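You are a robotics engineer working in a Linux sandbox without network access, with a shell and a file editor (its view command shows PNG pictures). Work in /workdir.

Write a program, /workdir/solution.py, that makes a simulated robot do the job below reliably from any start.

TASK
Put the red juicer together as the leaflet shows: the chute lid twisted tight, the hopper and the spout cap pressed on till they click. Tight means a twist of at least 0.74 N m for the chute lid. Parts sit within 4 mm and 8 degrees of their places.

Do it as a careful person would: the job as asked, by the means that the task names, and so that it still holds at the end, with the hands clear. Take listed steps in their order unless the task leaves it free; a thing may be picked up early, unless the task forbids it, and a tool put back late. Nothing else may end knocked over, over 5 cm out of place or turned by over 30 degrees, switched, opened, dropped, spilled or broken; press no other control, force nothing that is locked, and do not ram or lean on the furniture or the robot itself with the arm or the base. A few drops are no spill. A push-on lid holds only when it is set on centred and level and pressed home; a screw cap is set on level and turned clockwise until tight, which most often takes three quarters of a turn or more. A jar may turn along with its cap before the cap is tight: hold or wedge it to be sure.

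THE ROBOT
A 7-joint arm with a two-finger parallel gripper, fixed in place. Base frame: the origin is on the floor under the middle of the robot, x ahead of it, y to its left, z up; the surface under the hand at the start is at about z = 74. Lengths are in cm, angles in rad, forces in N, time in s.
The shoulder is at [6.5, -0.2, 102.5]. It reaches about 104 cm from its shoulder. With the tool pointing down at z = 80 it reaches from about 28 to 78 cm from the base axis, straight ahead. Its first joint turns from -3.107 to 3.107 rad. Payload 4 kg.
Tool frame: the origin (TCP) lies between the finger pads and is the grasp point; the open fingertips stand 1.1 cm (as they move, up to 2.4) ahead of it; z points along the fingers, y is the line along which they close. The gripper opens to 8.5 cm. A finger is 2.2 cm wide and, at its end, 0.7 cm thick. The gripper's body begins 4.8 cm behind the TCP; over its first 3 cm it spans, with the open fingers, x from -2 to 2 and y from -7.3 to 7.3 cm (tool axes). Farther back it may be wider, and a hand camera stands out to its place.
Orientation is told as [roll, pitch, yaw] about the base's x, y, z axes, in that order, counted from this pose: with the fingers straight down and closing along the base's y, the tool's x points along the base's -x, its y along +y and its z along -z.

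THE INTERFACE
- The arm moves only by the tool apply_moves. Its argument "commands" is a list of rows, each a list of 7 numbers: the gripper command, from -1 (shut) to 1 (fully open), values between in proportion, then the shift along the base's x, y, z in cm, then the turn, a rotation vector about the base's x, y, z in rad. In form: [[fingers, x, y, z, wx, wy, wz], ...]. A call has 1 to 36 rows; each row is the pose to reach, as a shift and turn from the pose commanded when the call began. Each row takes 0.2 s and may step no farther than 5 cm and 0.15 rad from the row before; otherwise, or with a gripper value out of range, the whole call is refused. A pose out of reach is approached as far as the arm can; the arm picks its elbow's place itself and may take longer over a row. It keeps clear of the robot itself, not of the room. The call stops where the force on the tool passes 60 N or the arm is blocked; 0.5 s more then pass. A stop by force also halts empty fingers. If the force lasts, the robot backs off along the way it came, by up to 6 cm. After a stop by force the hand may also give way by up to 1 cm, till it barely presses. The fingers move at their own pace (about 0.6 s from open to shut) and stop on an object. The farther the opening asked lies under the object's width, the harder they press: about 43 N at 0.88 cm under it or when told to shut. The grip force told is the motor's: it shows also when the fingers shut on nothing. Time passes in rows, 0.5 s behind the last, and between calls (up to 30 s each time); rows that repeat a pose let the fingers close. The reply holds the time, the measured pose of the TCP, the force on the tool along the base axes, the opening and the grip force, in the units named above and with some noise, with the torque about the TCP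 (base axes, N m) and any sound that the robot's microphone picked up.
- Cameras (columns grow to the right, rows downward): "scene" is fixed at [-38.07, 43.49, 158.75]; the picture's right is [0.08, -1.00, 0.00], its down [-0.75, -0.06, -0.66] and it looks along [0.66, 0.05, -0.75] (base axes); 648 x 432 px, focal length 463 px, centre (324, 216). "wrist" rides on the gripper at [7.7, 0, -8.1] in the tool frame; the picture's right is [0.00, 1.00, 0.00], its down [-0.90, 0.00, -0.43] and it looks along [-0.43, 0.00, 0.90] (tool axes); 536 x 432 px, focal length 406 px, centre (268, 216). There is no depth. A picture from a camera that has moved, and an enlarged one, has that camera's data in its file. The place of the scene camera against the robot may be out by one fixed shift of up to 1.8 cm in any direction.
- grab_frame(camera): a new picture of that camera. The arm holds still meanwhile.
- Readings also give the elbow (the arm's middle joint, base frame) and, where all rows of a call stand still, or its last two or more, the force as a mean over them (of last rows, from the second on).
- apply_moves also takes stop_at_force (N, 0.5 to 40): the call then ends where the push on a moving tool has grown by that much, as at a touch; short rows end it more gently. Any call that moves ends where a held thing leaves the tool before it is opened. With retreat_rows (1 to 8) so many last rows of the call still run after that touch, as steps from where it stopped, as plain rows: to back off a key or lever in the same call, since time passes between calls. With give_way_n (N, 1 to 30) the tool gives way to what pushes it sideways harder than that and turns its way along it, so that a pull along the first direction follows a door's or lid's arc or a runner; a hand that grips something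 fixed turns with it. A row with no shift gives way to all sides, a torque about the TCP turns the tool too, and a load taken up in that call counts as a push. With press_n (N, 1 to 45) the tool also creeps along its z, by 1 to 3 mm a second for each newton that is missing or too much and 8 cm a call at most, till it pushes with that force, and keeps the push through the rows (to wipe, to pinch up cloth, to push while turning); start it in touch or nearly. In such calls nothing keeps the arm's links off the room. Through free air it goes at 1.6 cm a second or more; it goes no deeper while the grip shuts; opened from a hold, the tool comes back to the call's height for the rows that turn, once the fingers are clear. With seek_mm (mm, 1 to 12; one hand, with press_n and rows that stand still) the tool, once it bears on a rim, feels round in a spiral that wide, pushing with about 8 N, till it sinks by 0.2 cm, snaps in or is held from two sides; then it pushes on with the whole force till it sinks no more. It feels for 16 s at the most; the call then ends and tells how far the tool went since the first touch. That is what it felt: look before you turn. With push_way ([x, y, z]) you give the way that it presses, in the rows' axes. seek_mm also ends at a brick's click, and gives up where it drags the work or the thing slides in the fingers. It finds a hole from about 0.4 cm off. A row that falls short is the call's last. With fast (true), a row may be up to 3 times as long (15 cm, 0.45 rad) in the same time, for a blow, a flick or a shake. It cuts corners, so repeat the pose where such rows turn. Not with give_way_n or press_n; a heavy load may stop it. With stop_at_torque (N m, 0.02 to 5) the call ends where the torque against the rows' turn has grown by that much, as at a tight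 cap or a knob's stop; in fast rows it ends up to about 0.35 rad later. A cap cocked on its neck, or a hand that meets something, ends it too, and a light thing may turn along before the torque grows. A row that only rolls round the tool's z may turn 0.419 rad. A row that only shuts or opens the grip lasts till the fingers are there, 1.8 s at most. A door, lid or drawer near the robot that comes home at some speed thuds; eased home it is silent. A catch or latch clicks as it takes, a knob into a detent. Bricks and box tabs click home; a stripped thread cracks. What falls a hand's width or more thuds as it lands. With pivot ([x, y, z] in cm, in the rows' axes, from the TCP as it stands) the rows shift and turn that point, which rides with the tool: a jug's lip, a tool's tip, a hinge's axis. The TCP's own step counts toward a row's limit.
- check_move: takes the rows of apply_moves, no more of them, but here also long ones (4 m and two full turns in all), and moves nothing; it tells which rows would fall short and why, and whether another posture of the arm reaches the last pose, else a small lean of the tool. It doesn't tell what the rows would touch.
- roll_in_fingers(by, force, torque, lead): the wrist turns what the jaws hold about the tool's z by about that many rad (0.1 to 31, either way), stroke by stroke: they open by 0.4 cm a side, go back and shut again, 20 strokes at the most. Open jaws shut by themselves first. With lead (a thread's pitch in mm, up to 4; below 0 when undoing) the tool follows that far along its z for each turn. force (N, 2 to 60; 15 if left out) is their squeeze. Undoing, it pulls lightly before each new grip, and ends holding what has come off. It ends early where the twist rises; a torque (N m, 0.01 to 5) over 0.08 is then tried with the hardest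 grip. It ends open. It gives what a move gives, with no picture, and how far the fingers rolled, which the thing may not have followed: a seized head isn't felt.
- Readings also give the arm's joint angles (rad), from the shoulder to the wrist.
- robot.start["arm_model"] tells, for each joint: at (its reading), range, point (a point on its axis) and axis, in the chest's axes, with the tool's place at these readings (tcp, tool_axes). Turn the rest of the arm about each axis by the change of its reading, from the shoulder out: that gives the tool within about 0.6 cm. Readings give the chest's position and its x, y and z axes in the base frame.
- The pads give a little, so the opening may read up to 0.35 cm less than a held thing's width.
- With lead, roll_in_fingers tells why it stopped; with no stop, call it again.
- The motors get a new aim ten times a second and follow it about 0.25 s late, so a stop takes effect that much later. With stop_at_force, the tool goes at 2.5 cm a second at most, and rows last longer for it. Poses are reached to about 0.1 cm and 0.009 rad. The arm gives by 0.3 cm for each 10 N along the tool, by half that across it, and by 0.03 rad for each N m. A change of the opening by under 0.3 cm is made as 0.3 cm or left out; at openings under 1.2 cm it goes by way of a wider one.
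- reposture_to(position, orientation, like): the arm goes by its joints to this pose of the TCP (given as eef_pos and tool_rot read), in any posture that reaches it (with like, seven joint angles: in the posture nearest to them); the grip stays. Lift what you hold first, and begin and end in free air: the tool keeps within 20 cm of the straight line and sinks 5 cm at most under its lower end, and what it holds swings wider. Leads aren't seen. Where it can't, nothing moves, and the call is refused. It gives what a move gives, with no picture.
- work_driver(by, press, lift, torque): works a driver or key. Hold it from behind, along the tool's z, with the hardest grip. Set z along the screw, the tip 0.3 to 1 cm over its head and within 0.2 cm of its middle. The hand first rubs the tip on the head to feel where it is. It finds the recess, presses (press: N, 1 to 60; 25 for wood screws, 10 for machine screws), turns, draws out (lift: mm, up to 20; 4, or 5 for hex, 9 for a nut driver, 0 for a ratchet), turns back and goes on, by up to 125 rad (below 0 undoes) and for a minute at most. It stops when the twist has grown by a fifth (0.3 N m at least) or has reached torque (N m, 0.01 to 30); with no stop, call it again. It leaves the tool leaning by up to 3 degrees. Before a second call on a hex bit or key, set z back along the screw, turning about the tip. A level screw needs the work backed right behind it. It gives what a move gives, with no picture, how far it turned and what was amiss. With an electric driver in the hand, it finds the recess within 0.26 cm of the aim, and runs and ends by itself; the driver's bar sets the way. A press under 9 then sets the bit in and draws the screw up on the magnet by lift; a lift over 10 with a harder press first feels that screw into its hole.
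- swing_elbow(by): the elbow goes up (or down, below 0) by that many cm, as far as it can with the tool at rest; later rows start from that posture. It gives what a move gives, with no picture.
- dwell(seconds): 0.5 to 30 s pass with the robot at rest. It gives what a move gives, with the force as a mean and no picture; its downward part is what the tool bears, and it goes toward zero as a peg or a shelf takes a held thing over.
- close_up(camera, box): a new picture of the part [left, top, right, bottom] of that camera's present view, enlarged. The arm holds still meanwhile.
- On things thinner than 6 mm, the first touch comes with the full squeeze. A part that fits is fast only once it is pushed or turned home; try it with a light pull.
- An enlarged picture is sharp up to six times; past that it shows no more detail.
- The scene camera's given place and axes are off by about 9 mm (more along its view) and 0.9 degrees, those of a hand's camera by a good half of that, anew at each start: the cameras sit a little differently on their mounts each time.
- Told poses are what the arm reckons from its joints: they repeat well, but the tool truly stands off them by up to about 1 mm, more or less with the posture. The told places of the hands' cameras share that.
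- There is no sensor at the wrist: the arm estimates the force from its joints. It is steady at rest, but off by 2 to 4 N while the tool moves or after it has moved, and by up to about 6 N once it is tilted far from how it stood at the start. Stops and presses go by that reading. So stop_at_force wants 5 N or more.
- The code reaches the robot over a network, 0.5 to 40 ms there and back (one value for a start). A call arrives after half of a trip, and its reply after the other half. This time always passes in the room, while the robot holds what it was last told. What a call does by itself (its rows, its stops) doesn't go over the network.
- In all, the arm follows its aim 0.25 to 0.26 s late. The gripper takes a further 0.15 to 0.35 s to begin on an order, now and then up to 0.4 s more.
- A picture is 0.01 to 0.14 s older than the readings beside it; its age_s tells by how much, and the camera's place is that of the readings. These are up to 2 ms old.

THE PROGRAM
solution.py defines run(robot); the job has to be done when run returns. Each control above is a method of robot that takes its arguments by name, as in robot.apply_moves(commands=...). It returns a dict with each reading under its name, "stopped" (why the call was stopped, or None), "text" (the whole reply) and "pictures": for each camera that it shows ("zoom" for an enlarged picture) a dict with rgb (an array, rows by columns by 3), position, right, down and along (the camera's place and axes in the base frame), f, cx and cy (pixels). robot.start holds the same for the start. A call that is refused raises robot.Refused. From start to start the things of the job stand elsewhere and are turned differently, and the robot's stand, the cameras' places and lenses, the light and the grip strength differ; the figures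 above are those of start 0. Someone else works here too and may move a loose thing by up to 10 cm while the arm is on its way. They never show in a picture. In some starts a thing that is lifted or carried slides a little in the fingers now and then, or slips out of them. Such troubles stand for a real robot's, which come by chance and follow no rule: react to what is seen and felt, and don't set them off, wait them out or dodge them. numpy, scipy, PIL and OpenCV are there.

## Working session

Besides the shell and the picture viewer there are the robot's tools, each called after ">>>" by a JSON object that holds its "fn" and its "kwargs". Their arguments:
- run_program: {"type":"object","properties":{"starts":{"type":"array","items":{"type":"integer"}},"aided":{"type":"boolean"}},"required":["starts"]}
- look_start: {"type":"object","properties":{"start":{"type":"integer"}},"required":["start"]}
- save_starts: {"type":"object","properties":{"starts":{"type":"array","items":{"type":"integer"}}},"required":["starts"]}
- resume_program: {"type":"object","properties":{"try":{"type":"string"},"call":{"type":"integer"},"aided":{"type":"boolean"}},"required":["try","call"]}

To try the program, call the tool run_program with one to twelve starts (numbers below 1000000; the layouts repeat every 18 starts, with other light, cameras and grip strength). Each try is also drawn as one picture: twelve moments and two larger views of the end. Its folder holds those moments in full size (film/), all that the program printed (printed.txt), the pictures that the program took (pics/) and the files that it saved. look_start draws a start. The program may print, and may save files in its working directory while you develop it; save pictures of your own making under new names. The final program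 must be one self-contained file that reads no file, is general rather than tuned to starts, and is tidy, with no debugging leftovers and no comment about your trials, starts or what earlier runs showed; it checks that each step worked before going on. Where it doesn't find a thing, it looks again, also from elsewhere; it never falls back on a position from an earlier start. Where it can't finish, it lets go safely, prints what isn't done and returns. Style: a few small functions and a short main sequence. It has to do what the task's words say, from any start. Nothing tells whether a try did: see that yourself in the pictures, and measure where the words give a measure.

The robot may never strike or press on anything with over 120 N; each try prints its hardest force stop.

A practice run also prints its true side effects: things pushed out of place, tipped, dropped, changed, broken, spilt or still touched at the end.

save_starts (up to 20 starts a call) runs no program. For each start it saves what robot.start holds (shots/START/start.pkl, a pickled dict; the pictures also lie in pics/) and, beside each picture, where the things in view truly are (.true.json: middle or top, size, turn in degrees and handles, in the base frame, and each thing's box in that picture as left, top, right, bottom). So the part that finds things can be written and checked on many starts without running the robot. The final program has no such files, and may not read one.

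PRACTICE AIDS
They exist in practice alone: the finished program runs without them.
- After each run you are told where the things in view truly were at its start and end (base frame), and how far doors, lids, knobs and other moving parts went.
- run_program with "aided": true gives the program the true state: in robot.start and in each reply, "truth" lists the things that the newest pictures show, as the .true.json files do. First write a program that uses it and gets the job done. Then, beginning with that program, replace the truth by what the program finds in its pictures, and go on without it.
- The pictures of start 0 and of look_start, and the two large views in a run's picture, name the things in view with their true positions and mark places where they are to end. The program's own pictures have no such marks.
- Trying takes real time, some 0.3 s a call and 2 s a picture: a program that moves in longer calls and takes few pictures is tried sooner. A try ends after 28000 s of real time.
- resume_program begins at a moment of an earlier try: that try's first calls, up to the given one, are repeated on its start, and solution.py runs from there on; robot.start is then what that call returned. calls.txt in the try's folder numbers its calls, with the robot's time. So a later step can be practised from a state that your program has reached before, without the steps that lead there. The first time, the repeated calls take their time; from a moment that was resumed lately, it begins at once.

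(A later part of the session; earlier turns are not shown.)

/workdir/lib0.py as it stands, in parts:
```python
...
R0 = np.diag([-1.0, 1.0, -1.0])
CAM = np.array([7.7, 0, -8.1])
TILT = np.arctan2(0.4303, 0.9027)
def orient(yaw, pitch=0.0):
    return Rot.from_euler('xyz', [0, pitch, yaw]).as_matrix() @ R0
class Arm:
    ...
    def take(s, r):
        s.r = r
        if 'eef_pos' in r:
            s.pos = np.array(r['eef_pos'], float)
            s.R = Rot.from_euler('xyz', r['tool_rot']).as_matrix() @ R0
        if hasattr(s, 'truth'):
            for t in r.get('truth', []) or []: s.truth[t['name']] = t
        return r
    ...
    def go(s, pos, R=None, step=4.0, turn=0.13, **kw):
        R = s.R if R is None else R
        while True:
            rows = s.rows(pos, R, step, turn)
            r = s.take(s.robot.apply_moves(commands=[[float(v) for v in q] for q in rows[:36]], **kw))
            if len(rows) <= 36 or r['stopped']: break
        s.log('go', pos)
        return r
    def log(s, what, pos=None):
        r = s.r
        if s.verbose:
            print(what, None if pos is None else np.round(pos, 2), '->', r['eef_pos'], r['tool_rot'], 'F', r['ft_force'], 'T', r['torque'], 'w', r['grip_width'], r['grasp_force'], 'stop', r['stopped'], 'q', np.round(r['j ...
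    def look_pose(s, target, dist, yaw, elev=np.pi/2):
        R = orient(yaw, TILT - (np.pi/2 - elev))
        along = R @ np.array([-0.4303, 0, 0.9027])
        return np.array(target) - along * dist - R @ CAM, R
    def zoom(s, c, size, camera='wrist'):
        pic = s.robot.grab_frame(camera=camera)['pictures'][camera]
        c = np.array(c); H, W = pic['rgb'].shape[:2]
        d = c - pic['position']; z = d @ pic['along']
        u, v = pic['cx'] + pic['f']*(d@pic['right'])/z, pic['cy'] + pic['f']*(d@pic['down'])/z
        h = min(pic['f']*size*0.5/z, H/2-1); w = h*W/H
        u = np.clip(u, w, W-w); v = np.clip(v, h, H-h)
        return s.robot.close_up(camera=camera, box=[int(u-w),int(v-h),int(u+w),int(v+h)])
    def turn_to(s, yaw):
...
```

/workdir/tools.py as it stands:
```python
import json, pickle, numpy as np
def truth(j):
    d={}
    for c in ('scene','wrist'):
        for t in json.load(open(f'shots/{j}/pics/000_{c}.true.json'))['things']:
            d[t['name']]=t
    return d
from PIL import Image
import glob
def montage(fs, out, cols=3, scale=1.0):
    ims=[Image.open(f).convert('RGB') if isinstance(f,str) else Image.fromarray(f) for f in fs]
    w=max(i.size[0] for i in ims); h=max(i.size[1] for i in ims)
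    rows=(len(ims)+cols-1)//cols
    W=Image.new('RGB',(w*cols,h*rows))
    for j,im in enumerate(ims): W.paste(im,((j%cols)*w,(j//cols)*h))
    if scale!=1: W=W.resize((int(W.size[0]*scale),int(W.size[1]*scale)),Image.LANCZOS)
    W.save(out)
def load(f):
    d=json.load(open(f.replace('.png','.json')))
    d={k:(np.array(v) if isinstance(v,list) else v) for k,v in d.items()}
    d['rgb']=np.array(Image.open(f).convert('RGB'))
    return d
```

View /workdir/pics/m0.png

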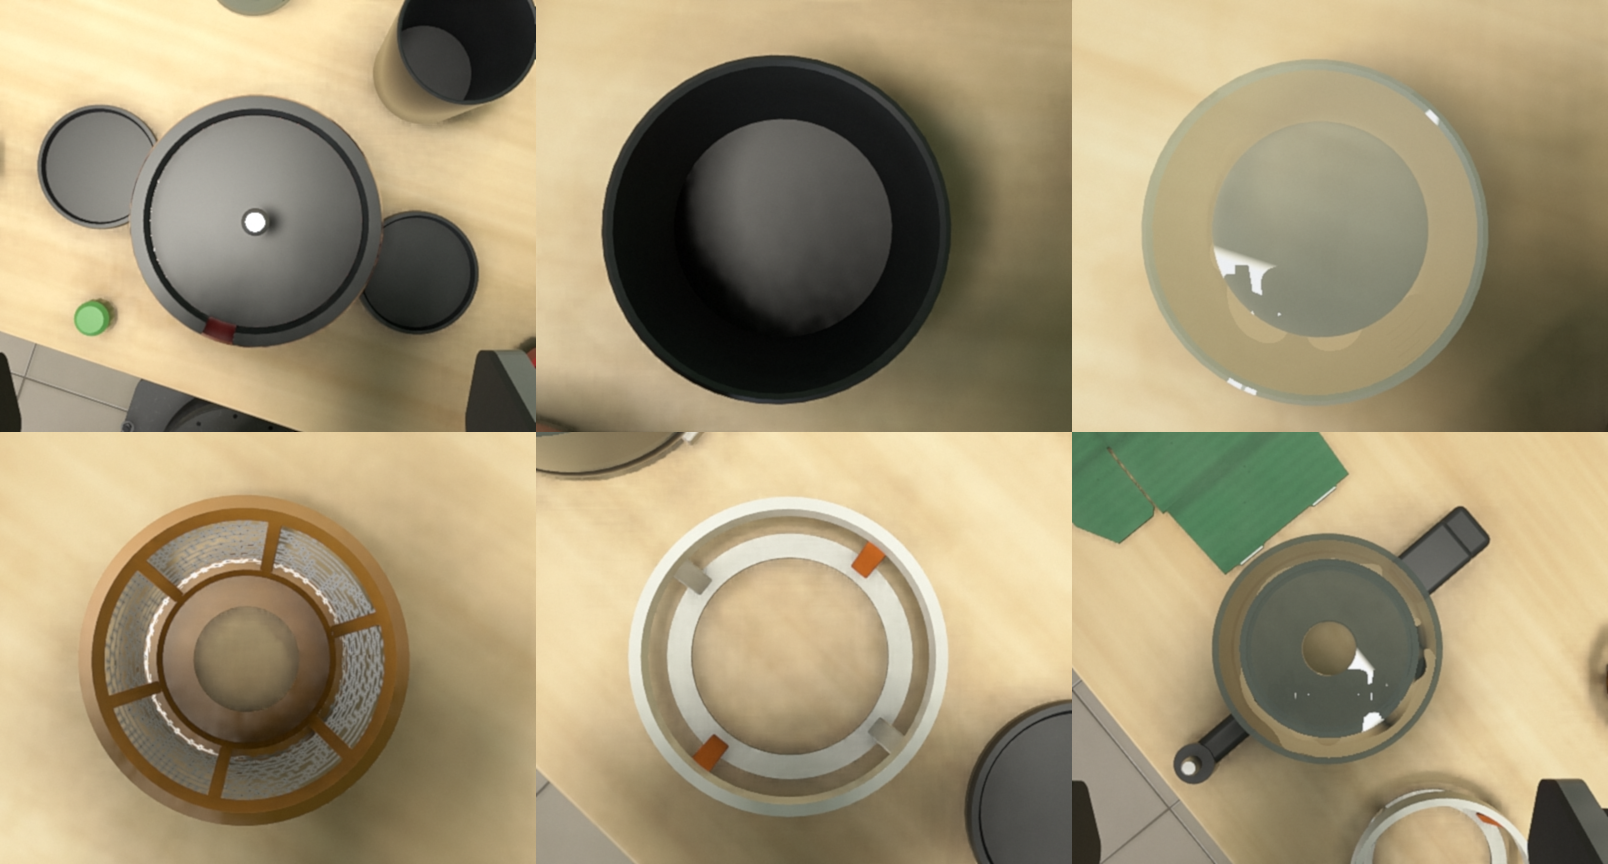

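View /workdir/pics/m1.png

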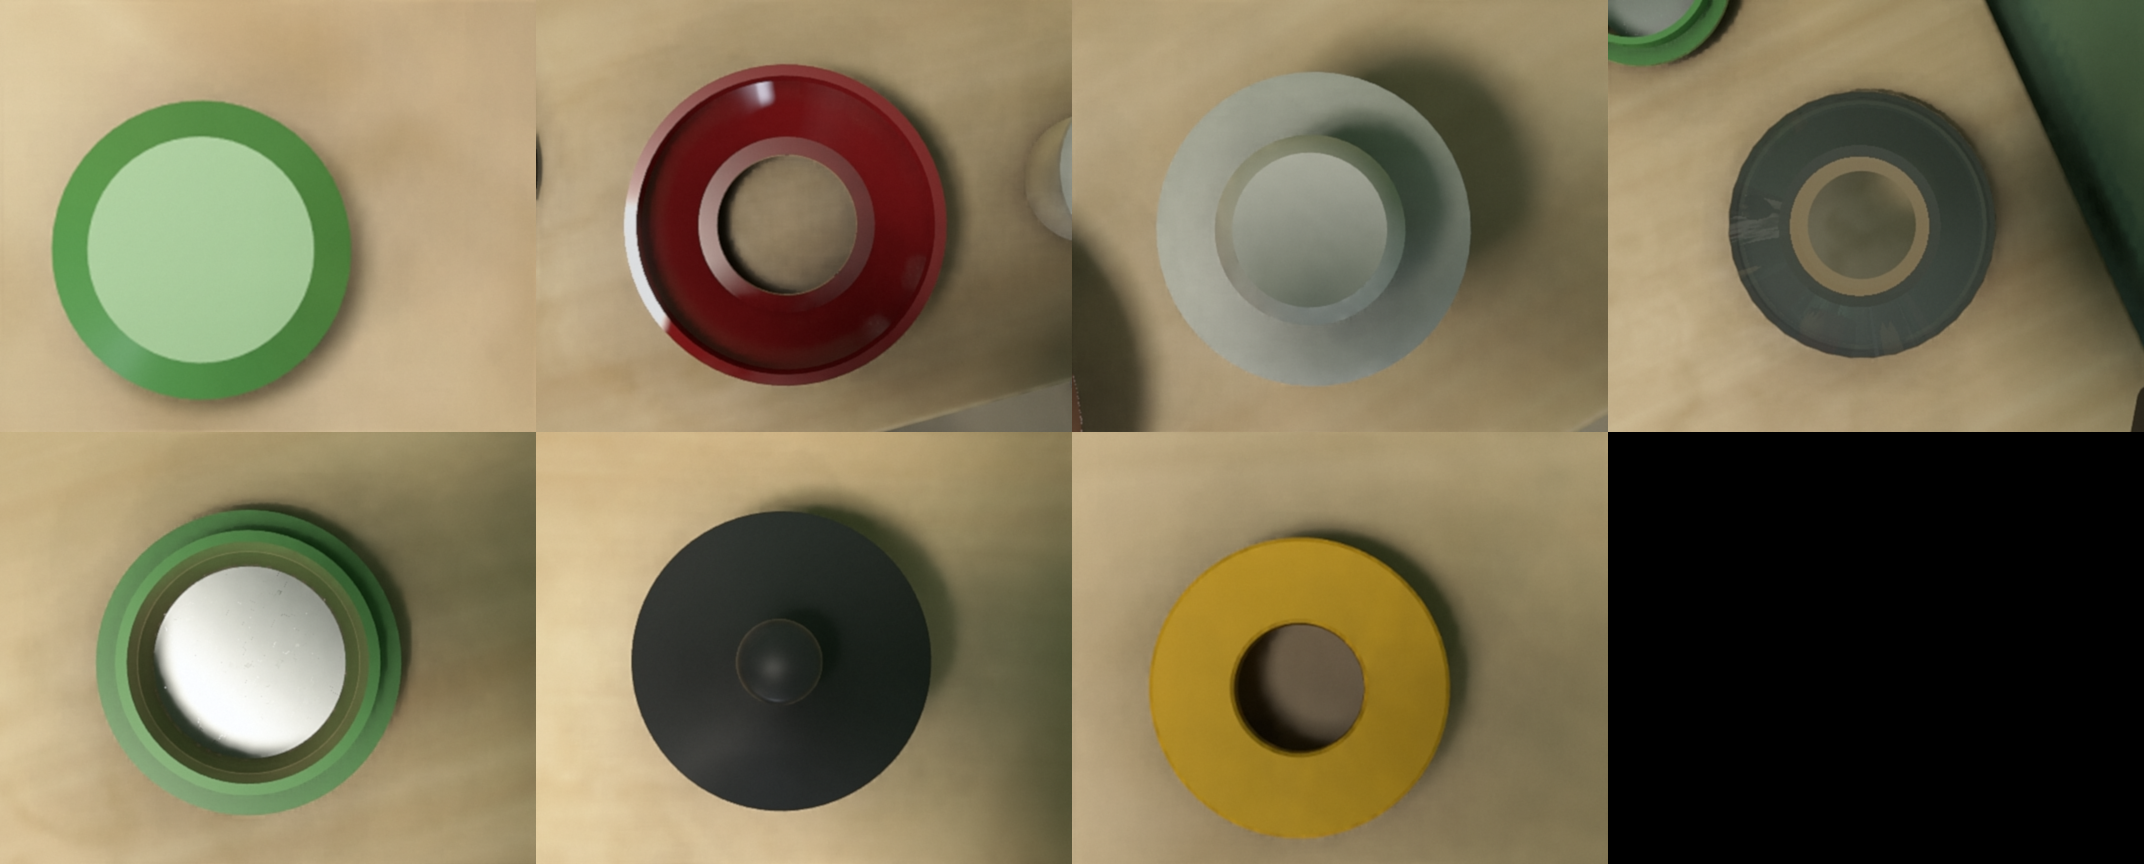

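```bash
cd /workdir && cat > exp.py <<'EOF'
def run(robot):
    a = Arm(robot)
    T = dict(a.truth)
    a.turn_to(-1.9)
    for name, el, dist, dyaw in [('juicing bowl',25,32,0.0),('juicing bowl',25,32,-0.9),('cone strainer',25,34,0.3),('juice beaker',25,40,0.5),('screw auger',25,40,0.7),('froth sieve',25,40,0.0),('chute lid',25,40,0.0),('food pusher',25,36,0.9),('feed hopper',25,36,-1.2)]:
        t = T[name]; c = np.array(t['centre'])
        az = np.arctan2(c[1], c[0]-6)
        R = orient(az-np.pi+dyaw, TILT+np.radians(90-el))
        along = R @ np.array([-0.4303, 0, 0.9027])
        p = c - along*dist - R@CAM
        print(name, p)
        p[2] = max(p[2], 86)
        try:
            r = robot.reposture_to(position=[float(p[0]),float(p[1]),104.0], orientation=[float(v) for v in Rot.from_matrix(R@R0).as_euler('xyz')])
            a.take(r); a.log('rep')
        except robot.Refused as e:
            print('refused', e); continue
        a.go([p[0],p[1],p[2]+4], R, stop_at_force=15)
        r = a.zoom(c, min(t['size'][0],17)*1.5)
        a.go([p[0],p[1],104], R)
EOF
cat lib0.py exp.py > solution.py
```

```text
(no output)
```

>>> {"fn": "run_program", "kwargs": {"starts": [0], "aided": true}}

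```text
start 0: the program crashed; ended at 33 s after 24 calls; force stops 0; side effects: none; picture: runs/005_start0/film.png
truly, at the start (base frame, cm): motor base middle [26.0, 39.8, 82.2], turned -45.0 degrees; juice beaker middle [33.7, 56.2, 78.8], turned 15.0 degrees; pulp beaker middle [41.1, 43.9, 78.8], turned 143.0 degrees; froth sieve middle [66.6, 34.0, 75.5], turned 1.0 degrees; shaft seal middle [51.3, 39.3, 74.7], turned 144.0 degrees; juicing bowl middle [-1.1, 67.0, 77.6], turned 46.0 degrees; wiper cage middle [6.6, 54.3, 76.5], turned -40.0 degrees; cone strainer middle [19.6, 67.2, 76.8], turned -54.0 degrees; screw auger middle [52.7, 50.5, 78.4], turned 134.0 degrees; food pusher middle [45.8, 10.6, 79.6], turned -17.0 degrees; spout cap middle [12.7, 38.8, 75.0], turned -153.0 degrees; chute lid middle [59.2, 20.0, 79.6], turned -125.0 degrees; feed hopper middle [39.1, 19.0, 76.2], turned 48.0 degrees
truly, at the end (base frame, cm): motor base middle [26.0, 39.8, 82.2], turned -45.0 degrees; juice beaker middle [33.7, 56.2, 78.8], turned 15.0 degrees; pulp beaker middle [41.1, 43.9, 78.8], turned 143.0 degrees; froth sieve middle [66.6, 34.0, 75.5], turned 1.0 degrees; shaft seal middle [51.3, 39.3, 74.7], turned 144.0 degrees; juicing bowl middle [-1.1, 67.0, 77.6], turned 46.0 degrees; wiper cage middle [6.6, 54.3, 76.5], turned -40.0 degrees; cone strainer middle [19.6, 67.2, 76.8], turned -54.0 degrees; screw auger middle [52.7, 50.5, 78.4], turned 134.0 degrees; food pusher middle [45.8, 10.6, 79.6], turned -17.0 degrees; spout cap middle [12.7, 38.8, 75.0], turned -153.0 degrees; chute lid middle [59.2, 20.0, 79.6], turned -125.0 degrees; feed hopper middle [39.1, 19.0, 76.2], turned 48.0 degrees
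.94  2.5   1.06 -0.96  0.51] t 21.5
screw auger [51.39934643 22.44241456 87.67396397]
rep None -> [27.37, 42.97, 103.62] [2.821, 1.483, 1.353] F [-0.1, 2.1, 2.1] T [-0.17, -0.02, 0.02] w 8.52 0.1 stop the arm was blocked (upper arm on something outside); the commanded pose is now the measured one q [-0.1   1.   -0.8   2.41  1.17 -1.07  0.34] t 23.8
go [51.4  22.44 91.67] -> [28.29, 41.72, 102.57] [2.794, 1.492, 1.351] F [-0.5, 1.7, 1.0] T [-0.12, -0.26, 0.01] w 8.52 0.1 stop stopped in row 2: the arm was blocked (upper arm on something outside); the commanded pose is now the measured one q [-0.12  0.99 -0.72  2.38  1.3  -1.09  0.24] t 26.8
go [ 51.4   22.44 104.  ] -> [30.83, 39.62, 102.72] [2.765, 1.503, 1.3] F [-0.6, 1.7, 1.0] T [-0.27, -0.12, -0.09] w 8.52 0.1 stop stopped in row 3: the arm was blocked; the commanded pose is now the measured one q [-0.21  0.96 -0.71  2.34  1.39 -1.08  0.14] t 27.8
froth sieve [42.1043352  20.2565577  84.77396397]
refused it found no way there; nothing moved
chute lid [32.9087845  10.1160844  88.87396397]
refused it found no way there; nothing moved
food pusher [ 36.03767641 -11.83006824  87.18346947]
rep None -> [30.95, 39.5, 103.27] [2.723, 1.485, 1.273] F [-0.1, 1.7, 0.0] T [0.0, -0.13, 0.05] w 8.52 0.1 stop the arm was blocked (upper arm on something outside); the commanded pose is now the measured one q [-0.18  0.93 -0.66  2.33  1.42 -1.14  0.11] t 29.8
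go [ 36.04 -11.83  91.18] -> [29.96, 36.82, 102.61] [2.679, 1.487, 1.229] F [-0.8, 2.5, 1.1] T [-0.29, -0.16, -0.12] w 8.52 0.1 stop stopped in row 2: the arm was blocked (upper arm on something outside); the commanded pose is now the measured one q [-0.2   0.92 -0.56  2.38  1.49 -1.21  0.14] t 32.8
Traceback (most recent call last):
  File "solution.py", line 77, in run
    r = a.zoom(c, min(t['size'][0],17)*1.5)
  File "solution.py", line 49, in zoom
    return s.robot.close_up(camera=camera, box=[int(u-w),int(v-h),int(u+w),int(v+h)])
           ~~~~~~~~~~~~~~~~^^^^^^^^^^^^^^^^^^^^^^^^^^^^^^^^^^^^^^^^^^^^^^^^^^^^^^^^^^
Refused: -614 is not a number from 0 to 536
```

```bash
cd /workdir && cut -c1-260 runs/005_start0/printed.txt | head -24; python3 -c "
from tools import *
fs=sorted(glob.glob('runs/005_start0/pics/*zoom.png'))
montage(fs[:4]+[glob.glob('runs/005_start0/film/11*')[0]],'pics/m0.png')
"
```

```text
turn None -> [19.53, 32.14, 110.51] [0.002, -0.002, -1.902] F [1.3, -0.3, 0.5] T [-0.01, 0.15, 0.08] w 8.52 0.1 stop None q [ 1.56  0.08  0.44  1.59 -0.03  1.48  0.11] t 2.5
juicing bowl [ 1.09582239 46.27885913 83.49297497]
refused it found no way there; nothing moved
juicing bowl [-15.96648216  52.39948551  83.49297497]
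refused it found no way there; nothing moved
cone strainer [21.86833102 44.66407013 83.53822222]
rep None -> [21.8, 44.82, 104.01] [1.225, 1.555, -0.246] F [-0.3, 1.1, 0.8] T [-0.1, -0.11, -0.26] w 8.52 0.1 stop the arm was blocked (upper arm on something outside); the commanded pose is now the measured one q [-0.08  1.07 -1.1   2.53  0.71 -0.91  0.69] t 
go [21.87 44.66 90.  ] -> [21.28, 44.95, 101.66] [1.323, 1.529, -0.141] F [0.7, 0.9, 1.5] T [-0.16, -0.18, 0.18] w 8.52 0.1 stop stopped in row 1: the arm was blocked (upper arm on something outside); the commanded pose is now the measured one q [-0.06  1.17 -
go [ 21.87  44.66 104.  ] -> [20.48, 45.21, 102.89] [1.756, 1.546, 0.318] F [-0.6, 1.2, 2.2] T [-0.2, -0.16, -0.15] w 8.52 0.2 stop stopped in row 1: the arm was blocked (upper arm on something outside); the commanded pose is now the measured one q [-0.04  1.1
juice beaker [34.88109222 28.13712735 88.07396397]
rep None -> [22.86, 44.08, 104.45] [2.826, 1.51, 1.377] F [0.3, 2.4, 1.8] T [-0.16, -0.06, 0.11] w 8.52 0.0 stop the arm was blocked (upper arm on something outside); the commanded pose is now the measured one q [-0.09  1.05 -0.98  2.5   0.94 -0.98  0.54] t 17
go [34.88 28.14 92.07] -> [22.39, 43.16, 103.41] [2.398, 1.506, 0.979] F [-0.4, 3.3, 0.6] T [-0.16, -0.21, -0.04] w 8.52 0.1 stop stopped in row 1: the arm was blocked (upper arm on something outside); the commanded pose is now the measured one q [-0.11  1.07 
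go [ 34.88  28.14 104.  ] -> [21.52, 42.95, 103.55] [2.414, 1.506, 1.023] F [-2.2, 3.4, 0.9] T [-0.11, -0.15, -0.28] w 8.52 0.2 stop stopped in row 2: the arm was blocked (upper arm on something outside); the commanded pose is now the measured one q [-0.11  1.
screw auger [51.39934643 22.44241456 87.67396397]
rep None -> [27.37, 42.97, 103.62] [2.821, 1.483, 1.353] F [-0.1, 2.1, 2.1] T [-0.17, -0.02, 0.02] w 8.52 0.1 stop the arm was blocked (upper arm on something outside); the commanded pose is now the measured one q [-0.1   1.   -0.8   2.41  1.17 -1.07  0.34] t 
go [51.4  22.44 91.67] -> [28.29, 41.72, 102.57] [2.794, 1.492, 1.351] F [-0.5, 1.7, 1.0] T [-0.12, -0.26, 0.01] w 8.52 0.1 stop stopped in row 2: the arm was blocked (upper arm on something outside); the commanded pose is now the measured one q [-0.12  0.99 -
go [ 51.4   22.44 104.  ] -> [30.83, 39.62, 102.72] [2.765, 1.503, 1.3] F [-0.6, 1.7, 1.0] T [-0.27, -0.12, -0.09] w 8.52 0.1 stop stopped in row 3: the arm was blocked; the commanded pose is now the measured one q [-0.21  0.96 -0.71  2.34  1.39 -1.08  0.14] t
froth sieve [42.1043352  20.2565577  84.77396397]
refused it found no way there; nothing moved
chute lid [32.9087845  10.1160844  88.87396397]
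refused it found no way there; nothing moved
food pusher [ 36.03767641 -11.83006824  87.18346947]
rep None -> [30.95, 39.5, 103.27] [2.723, 1.485, 1.273] F [-0.1, 1.7, 0.0] T [0.0, -0.13, 0.05] w 8.52 0.1 stop the arm was blocked (upper arm on something outside); the commanded pose is now the measured one q [-0.18  0.93 -0.66  2.33  1.42 -1.14  0.11] t 29.
go [ 36.04 -11.83  91.18] -> [29.96, 36.82, 102.61] [2.679, 1.487, 1.229] F [-0.8, 2.5, 1.1] T [-0.29, -0.16, -0.12] w 8.52 0.1 stop stopped in row 2: the arm was blocked (upper arm on something outside); the commanded pose is now the measured one q [-0.2   0.
```

View /workdir/pics/m0.png

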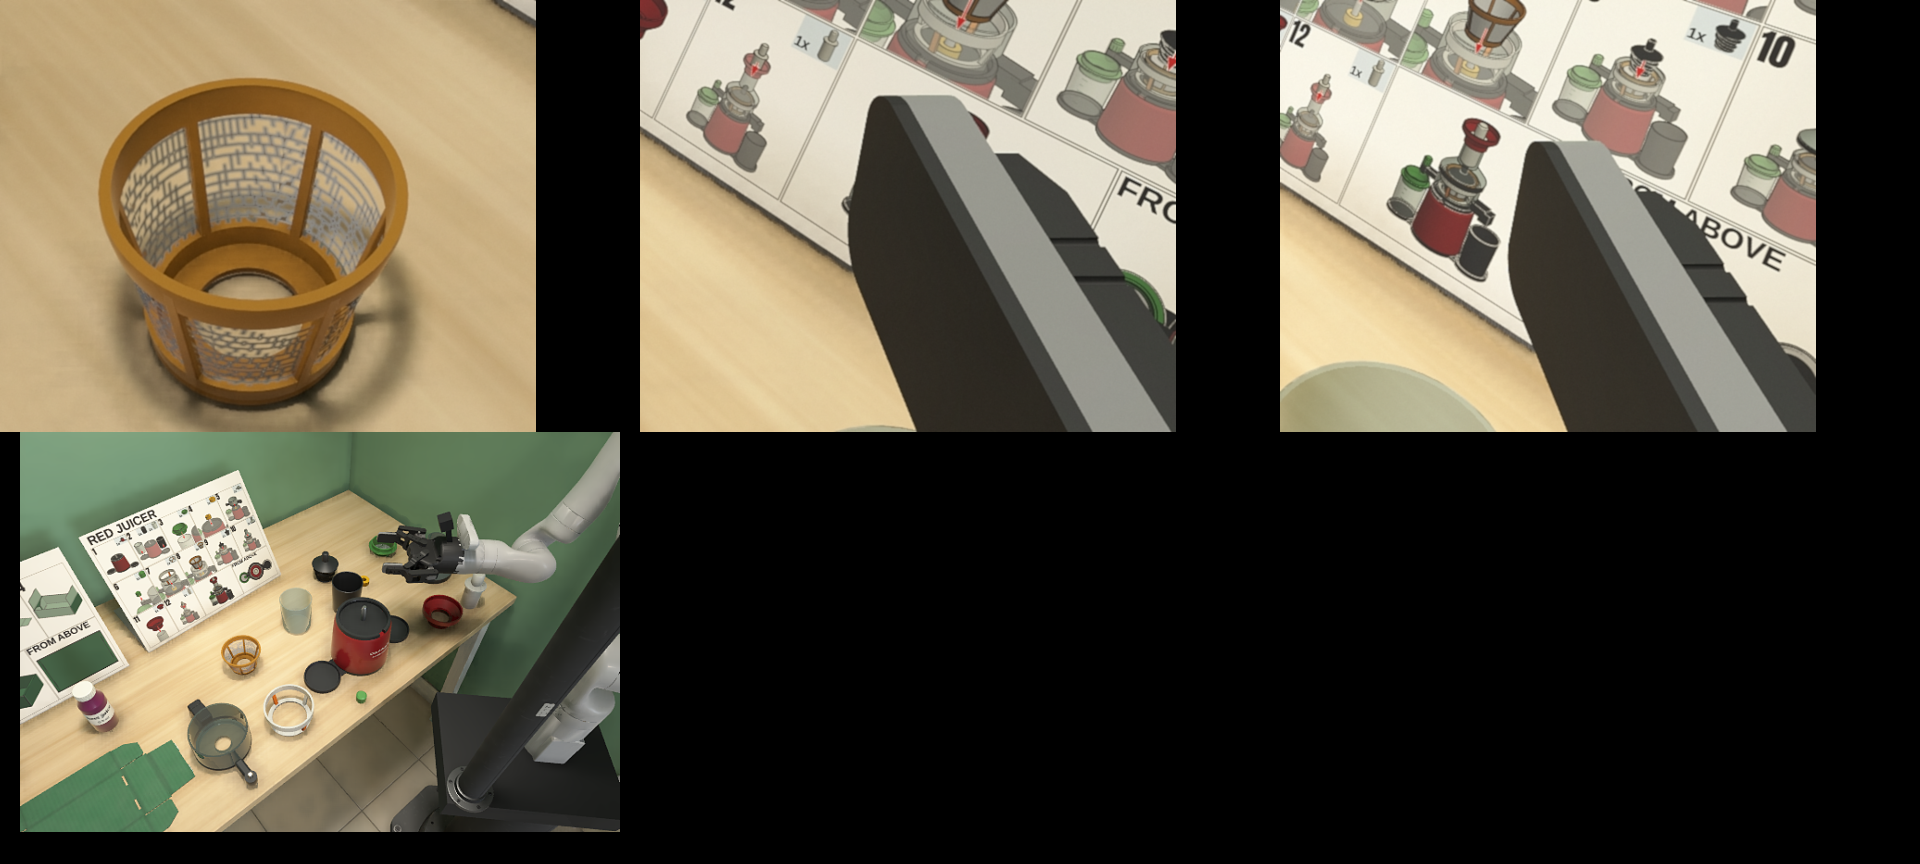

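```bash
cd /workdir && cat > exp.py <<'EOF'
def run(robot):
    a = Arm(robot)
    T = dict(a.truth)
    pic = robot.start['pictures']['scene']
    for name in ['motor base','pulp beaker','juice beaker','cone strainer','wiper cage','juicing bowl','spout cap','feed hopper','food pusher','chute lid','froth sieve','screw auger','shaft seal']:
        t = T[name]; c = np.array(t['centre'])
        H, W = pic['rgb'].shape[:2]
        d = c - pic['position']; z = d @ pic['along']
        u, v = pic['cx'] + pic['f']*(d@pic['right'])/z, pic['cy'] + pic['f']*(d@pic['down'])/z
        h = max(36, pic['f']*min(t['size'][0],22)*0.6/z); w = h*W/H
        u = np.clip(u, w, W-w); v = np.clip(v, h, H-h)
        robot.close_up(camera='scene', box=[int(u-w),int(v-h),int(u+w),int(v+h)])
EOF
cat lib0.py exp.py > solution.py
```

```text
(no output)
```

>>> {"fn": "run_program", "kwargs": {"starts": [2], "aided": true}}

```text
start 2: the program ran to its end; ended at 1 s after 13 calls; force stops 0; side effects: none; picture: runs/006_start2/film.png
truly, at the start (base frame, cm): motor base middle [35.0, 42.4, 82.2], turned -47.0 degrees; juice beaker middle [40.5, 69.2, 78.8], turned -110.0 degrees; pulp beaker middle [53.2, 53.9, 78.8], turned 137.0 degrees; froth sieve middle [58.6, 37.9, 75.5], turned -47.0 degrees; shaft seal middle [54.8, 30.3, 74.7], turned 23.0 degrees; juicing bowl middle [6.0, 69.3, 77.6], turned -118.0 degrees; wiper cage middle [15.8, 56.4, 76.5], turned -44.0 degrees; cone strainer middle [26.0, 67.1, 76.8], turned 43.0 degrees; screw auger middle [80.7, 35.3, 78.4], turned 35.0 degrees; food pusher middle [58.3, 11.7, 79.6], turned 128.0 degrees; spout cap middle [43.5, 55.0, 75.0], turned -72.0 degrees; chute lid middle [72.2, 47.7, 79.6],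 turned 81.0 degrees; feed hopper middle [49.9, 20.3, 76.2], turned 44.0 degrees
truly, at the end (base frame, cm): motor base middle [35.0, 42.4, 82.2], turned -47.0 degrees; juice beaker middle [40.5, 69.2, 78.8], turned -110.0 degrees; pulp beaker middle [53.2, 53.9, 78.8], turned 137.0 degrees; froth sieve middle [58.6, 37.9, 75.5], turned -47.0 degrees; shaft seal middle [54.8, 30.3, 74.7], turned 23.0 degrees; juicing bowl middle [6.0, 69.3, 77.6], turned -118.0 degrees; wiper cage middle [15.8, 56.4, 76.5], turned -44.0 degrees; cone strainer middle [26.0, 67.1, 76.8], turned 43.0 degrees; screw auger middle [80.7, 35.3, 78.4], turned 35.0 degrees; food pusher middle [58.3, 11.7, 79.6], turned 128.0 degrees; spout cap middle [43.5, 55.0, 75.0], turned -72.0 degrees; chute lid middle [72.2, 47.7, 79.6], turned 81.0 degrees; feed hopper middle [49.9, 20.3, 76.2], turned 44.0 degrees
```

```bash
cd /workdir && python3 -c "
from tools import *
fs=sorted(glob.glob('runs/006_start2/pics/*zoom.png'))
montage(fs[:6],'pics/m0.png'); montage(fs[7:],'pics/m1.png',3)
"
```

```text
(no output)
```

View /workdir/pics/m0.png

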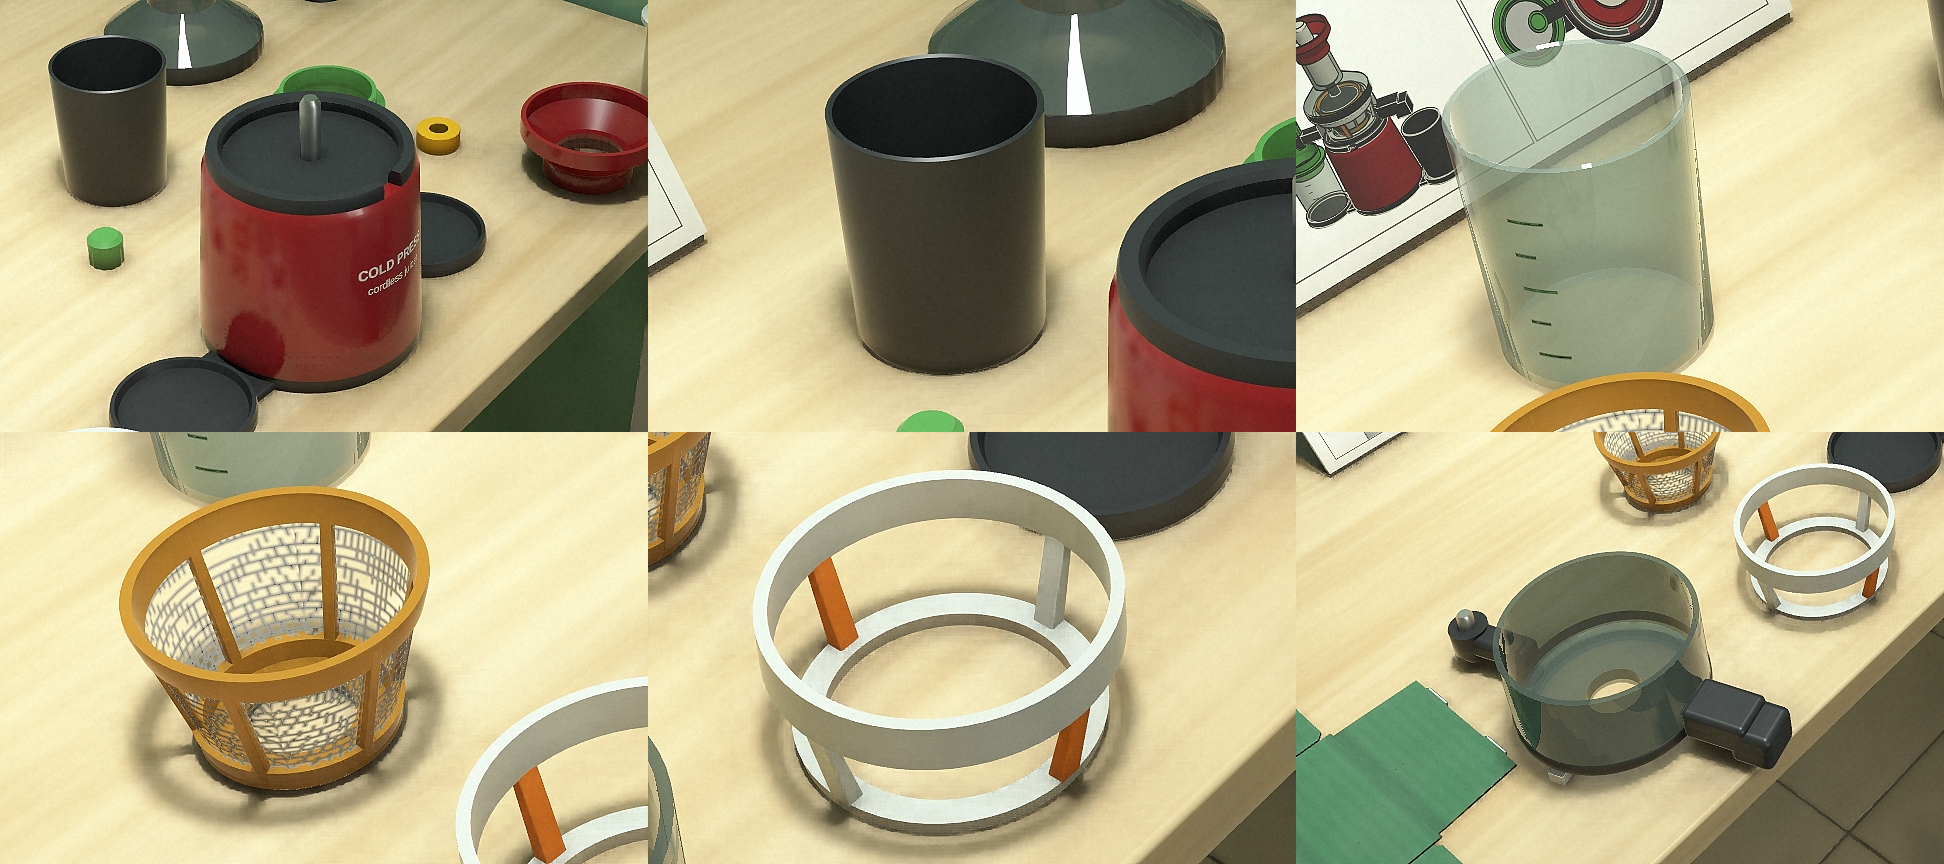

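View /workdir/pics/m1.png

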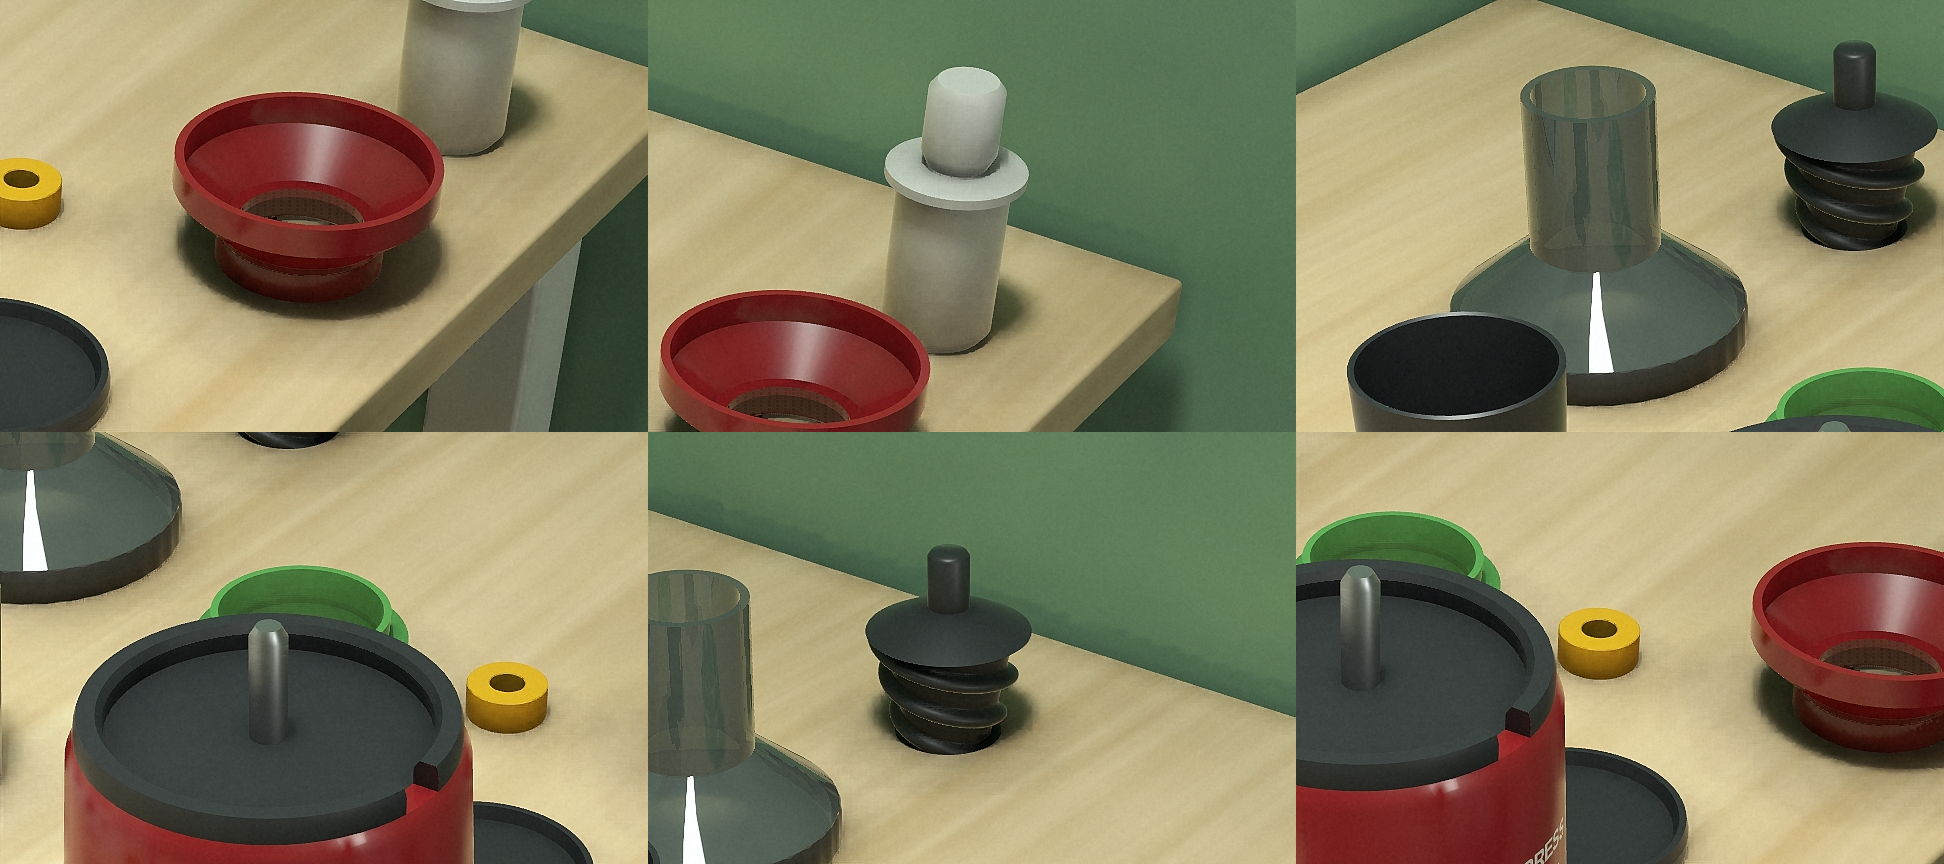

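```bash
cd /workdir && cat >> tools.py <<'EOF'
import cv2
from scipy.ndimage import map_coordinates, gaussian_filter, gaussian_filter1d
from scipy.optimize import minimize
def project(pic, P):
    d=np.asarray(P,float)-pic['position']; z=d@pic['along']
    return np.stack([pic['cx']+pic['f']*(d@pic['right'])/z, pic['cy']+pic['f']*(d@pic['down'])/z],-1)
def ring(c,r,z,n=120):
    a=np.arange(n)*2*np.pi/n
    return np.stack([c[0]+r*np.cos(a),c[1]+r*np.sin(a),np.full(n,z)],-1)
def sample(img,uv):
    return np.stack([map_coordinates(img[...,k],[uv[...,1]-0.5,uv[...,0]-0.5],order=1,mode='nearest') for k in range(img.shape[2])],-1)
def edge(pic,img,c,r,z,d=None):
    P=ring(c,r,z); uv=project(pic,P); t=np.roll(uv,-1,0)-np.roll(uv,1,0); t/=np.linalg.norm(t,axis=1)[:,None]; n=np.stack([t[:,1],-t[:,0]],1)
    return np.sqrt(np.linalg.norm(sample(img,uv+n)-sample(img,uv-n),axis=1)).mean()
def draw(pic,c,circles,img=None,col=(255,0,255)):
    img=pic['rgb'].copy() if img is None else img
    for r,z in circles:
        uv=project(pic,ring(c,r,z,72))-0.5
        for p in uv: cv2.circle(img,(int(p[0]*16),int(p[1]*16)),10,col,-1,cv2.LINE_AA,4)
    return img
EOF
cat > meas.py <<'EOF'
from tools import *
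fs=sorted(glob.glob('runs/004_start0/pics/*zoom.png'))
T=truth(0)
names=['motor base','pulp beaker','juice beaker','cone strainer','wiper cage','juicing bowl','spout cap','feed hopper','food pusher','chute lid','froth sieve','screw auger','shaft seal']
guess={'motor base':(6.6,87),'pulp beaker':(4,83.5),'juice beaker':(4,83.5),'cone strainer':(4.45,79.6),'wiper cage':(5.35,79),'juicing bowl':(5.9,81.2),'spout cap':(1.2,75.9),'feed hopper':(4.95,78.4),'food pusher':(2.8,82),'chute lid':(6.25,75),'froth sieve':(4.2,75.5),'screw auger':(3.75,79),'shaft seal':(1.55,75.4)}
for n,f in zip(names,fs):
    pic=load(f); img=gaussian_filter(pic['rgb'].astype(float),(1,1,0)); c=T[n]['centre'][:2]; r,z=guess[n]
    best=None
    imgb=gaussian_filter(pic['rgb'].astype(float),(3,3,0))
    for dx in np.arange(-.6,.61,.1):
        for dy in np.arange(-.6,.61,.1):
            for dr in np.arange(-.3,.31,.1):
                s=edge(pic,imgb,(c[0]+dx,c[1]+dy),r+dr,z)
                if best is None or s>best[0]: best=(s,c[0]+dx,c[1]+dy,r+dr)
    x=minimize(lambda x:-edge(pic,img,x[:2],x[2],z),best[1:],method='Nelder-Mead',options=dict(initial_simplex=np.array(best[1:])+np.vstack([np.zeros(3),np.eye(3)*0.03]))).x
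    H=pic['position'][2]
    rs=np.arange(0.3,r+0.4,0.01); 
    # centre per height along the line of sight is nearly the same
    s=np.array([edge(pic,img,x[:2],q,z) for q in rs])
    pk=[(round(rs[i],2),round(s[i],1)) for i in range(2,len(rs)-2) if s[i]==s[max(0,i-5):i+6].max() and s[i]>2.2]
    print(n,'z',z,'camz',H,'off',np.round(x[:2]-c,2),'r',round(x[2],3),[(float(a),float(b)) for a,b in pk])
EOF
python3 meas.py
```

```text
motor base z 87 camz 116.65 off [-0.68  0.07] r 6.408 [(0.5, 11.3), (0.73, 6.2), (5.39, 8.3), (5.73, 8.3), (6.41, 7.1)]
pulp beaker z 83.5 camz 110.71 off [-0.71  0.18] r 4.126 [(2.69, 2.7), (3.87, 4.8), (4.13, 9.4)]
juice beaker z 83.5 camz 110.89 off [-0.72 -0.02] r 4.128 [(2.45, 2.3), (3.86, 3.4), (4.01, 2.8), (4.13, 5.2)]
cone strainer z 79.6 camz 110.69 off [-0.63 -0.3 ] r 4.512 [(1.42, 2.4), (1.67, 2.7), (2.54, 5.0), (2.7, 5.6), (2.91, 4.8), (3.02, 4.2), (3.21, 2.7), (3.31, 2.7), (3.4, 2.7), (3.53, 2.6), (3.78, 3.2), (4.15, 3.6), (4.51, 4.7)]
wiper cage z 79 camz 110.7 off [-0.58 -0.26] r 5.077 [(3.08, 2.6), (3.41, 6.8), (4.22, 6.1), (4.51, 2.4), (4.83, 5.6), (5.08, 7.4), (5.5, 6.1)]
juicing bowl z 81.2 camz 110.69 off [-0.71 -0.07] r 6.078 [(1.45, 4.6), (4.72, 4.9), (5.06, 2.6), (5.73, 4.8), (6.08, 7.0)]
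spout cap z 75.9 camz 110.92 off [-0.64 -0.16] r 1.228 [(0.93, 8.2), (1.23, 6.3)]
feed hopper z 78.4 camz 110.68 off [-0.49  0.21] r 5.002 [(2.11, 4.2), (2.39, 4.0), (2.68, 2.3), (3.0, 3.6), (4.62, 3.0), (4.8, 2.7), (5.0, 5.6)]
food pusher z 82 camz 111.43 off [-0.32  0.47] r 2.827 [(1.35, 2.9), (1.67, 2.6), (1.76, 2.4), (2.83, 5.1)]
chute lid z 75 camz 111.31 off [-0.56  0.52] r 6.635 [(2.69, 4.6), (3.4, 3.8), (3.52, 3.7), (6.19, 3.1)]
froth sieve z 75.5 camz 110.8 off [-0.   0.1] r 4.212 [(2.18, 2.4), (2.89, 4.0), (3.16, 4.3), (3.52, 2.7), (3.82, 2.7), (4.21, 4.0)]
screw auger z 79 camz 110.72 off [-0.65  0.19] r 3.846 [(1.07, 3.4), (3.85, 9.0)]
shaft seal z 75.4 camz 110.78 off [-0.63  0.05] r 1.638 [(0.71, 6.8), (1.64, 6.0)]
```

```bash
cd /workdir && cat > exp.py <<'EOF'
def run(robot):
    a = Arm(robot); a.verbose=False
    T = dict(a.truth)
    a.turn_to(-1.9)
    names=['juicing bowl','wiper cage','cone strainer','spout cap','motor base','juice beaker','pulp beaker','screw auger','shaft seal','froth sieve','chute lid','feed hopper','food pusher']
    k=0
    for dyaw, el in [(0.0,90),(1.5,60),(-1.5,45),(2.8,62)]:
        for name in names:
            t = T[name]; c = np.array(t['centre'])
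            az = np.arctan2(c[1], c[0]-6)
            zc = 106 if name!='motor base' else 112
            dist = (zc-c[2])/np.sin(np.radians(el))
            p, R = a.look_pose(c, dist, az-np.pi+dyaw, np.radians(el))
            if name==names[0]:
                a.go([30,40,105], orient(np.arctan2(-a.R[1,0],-a.R[0,0])))
                a.turn_to(0.9-np.pi+dyaw)
            r=a.go(p, R)
            ok = np.linalg.norm(a.pos-p)<1
            if not ok: a.verbose=True; a.log('short',p); a.verbose=False
            try:
                a.zoom(c, min(t['size'][0],19)*1.3+2); print('VIEW',name,dyaw,el,a.r['eef_pos'],a.r['tool_rot'])
            except robot.Refused as e: print('no',name)
        names=names[::-1]
EOF
cat lib0.py exp.py > solution.py
```

```text
(no output)
```

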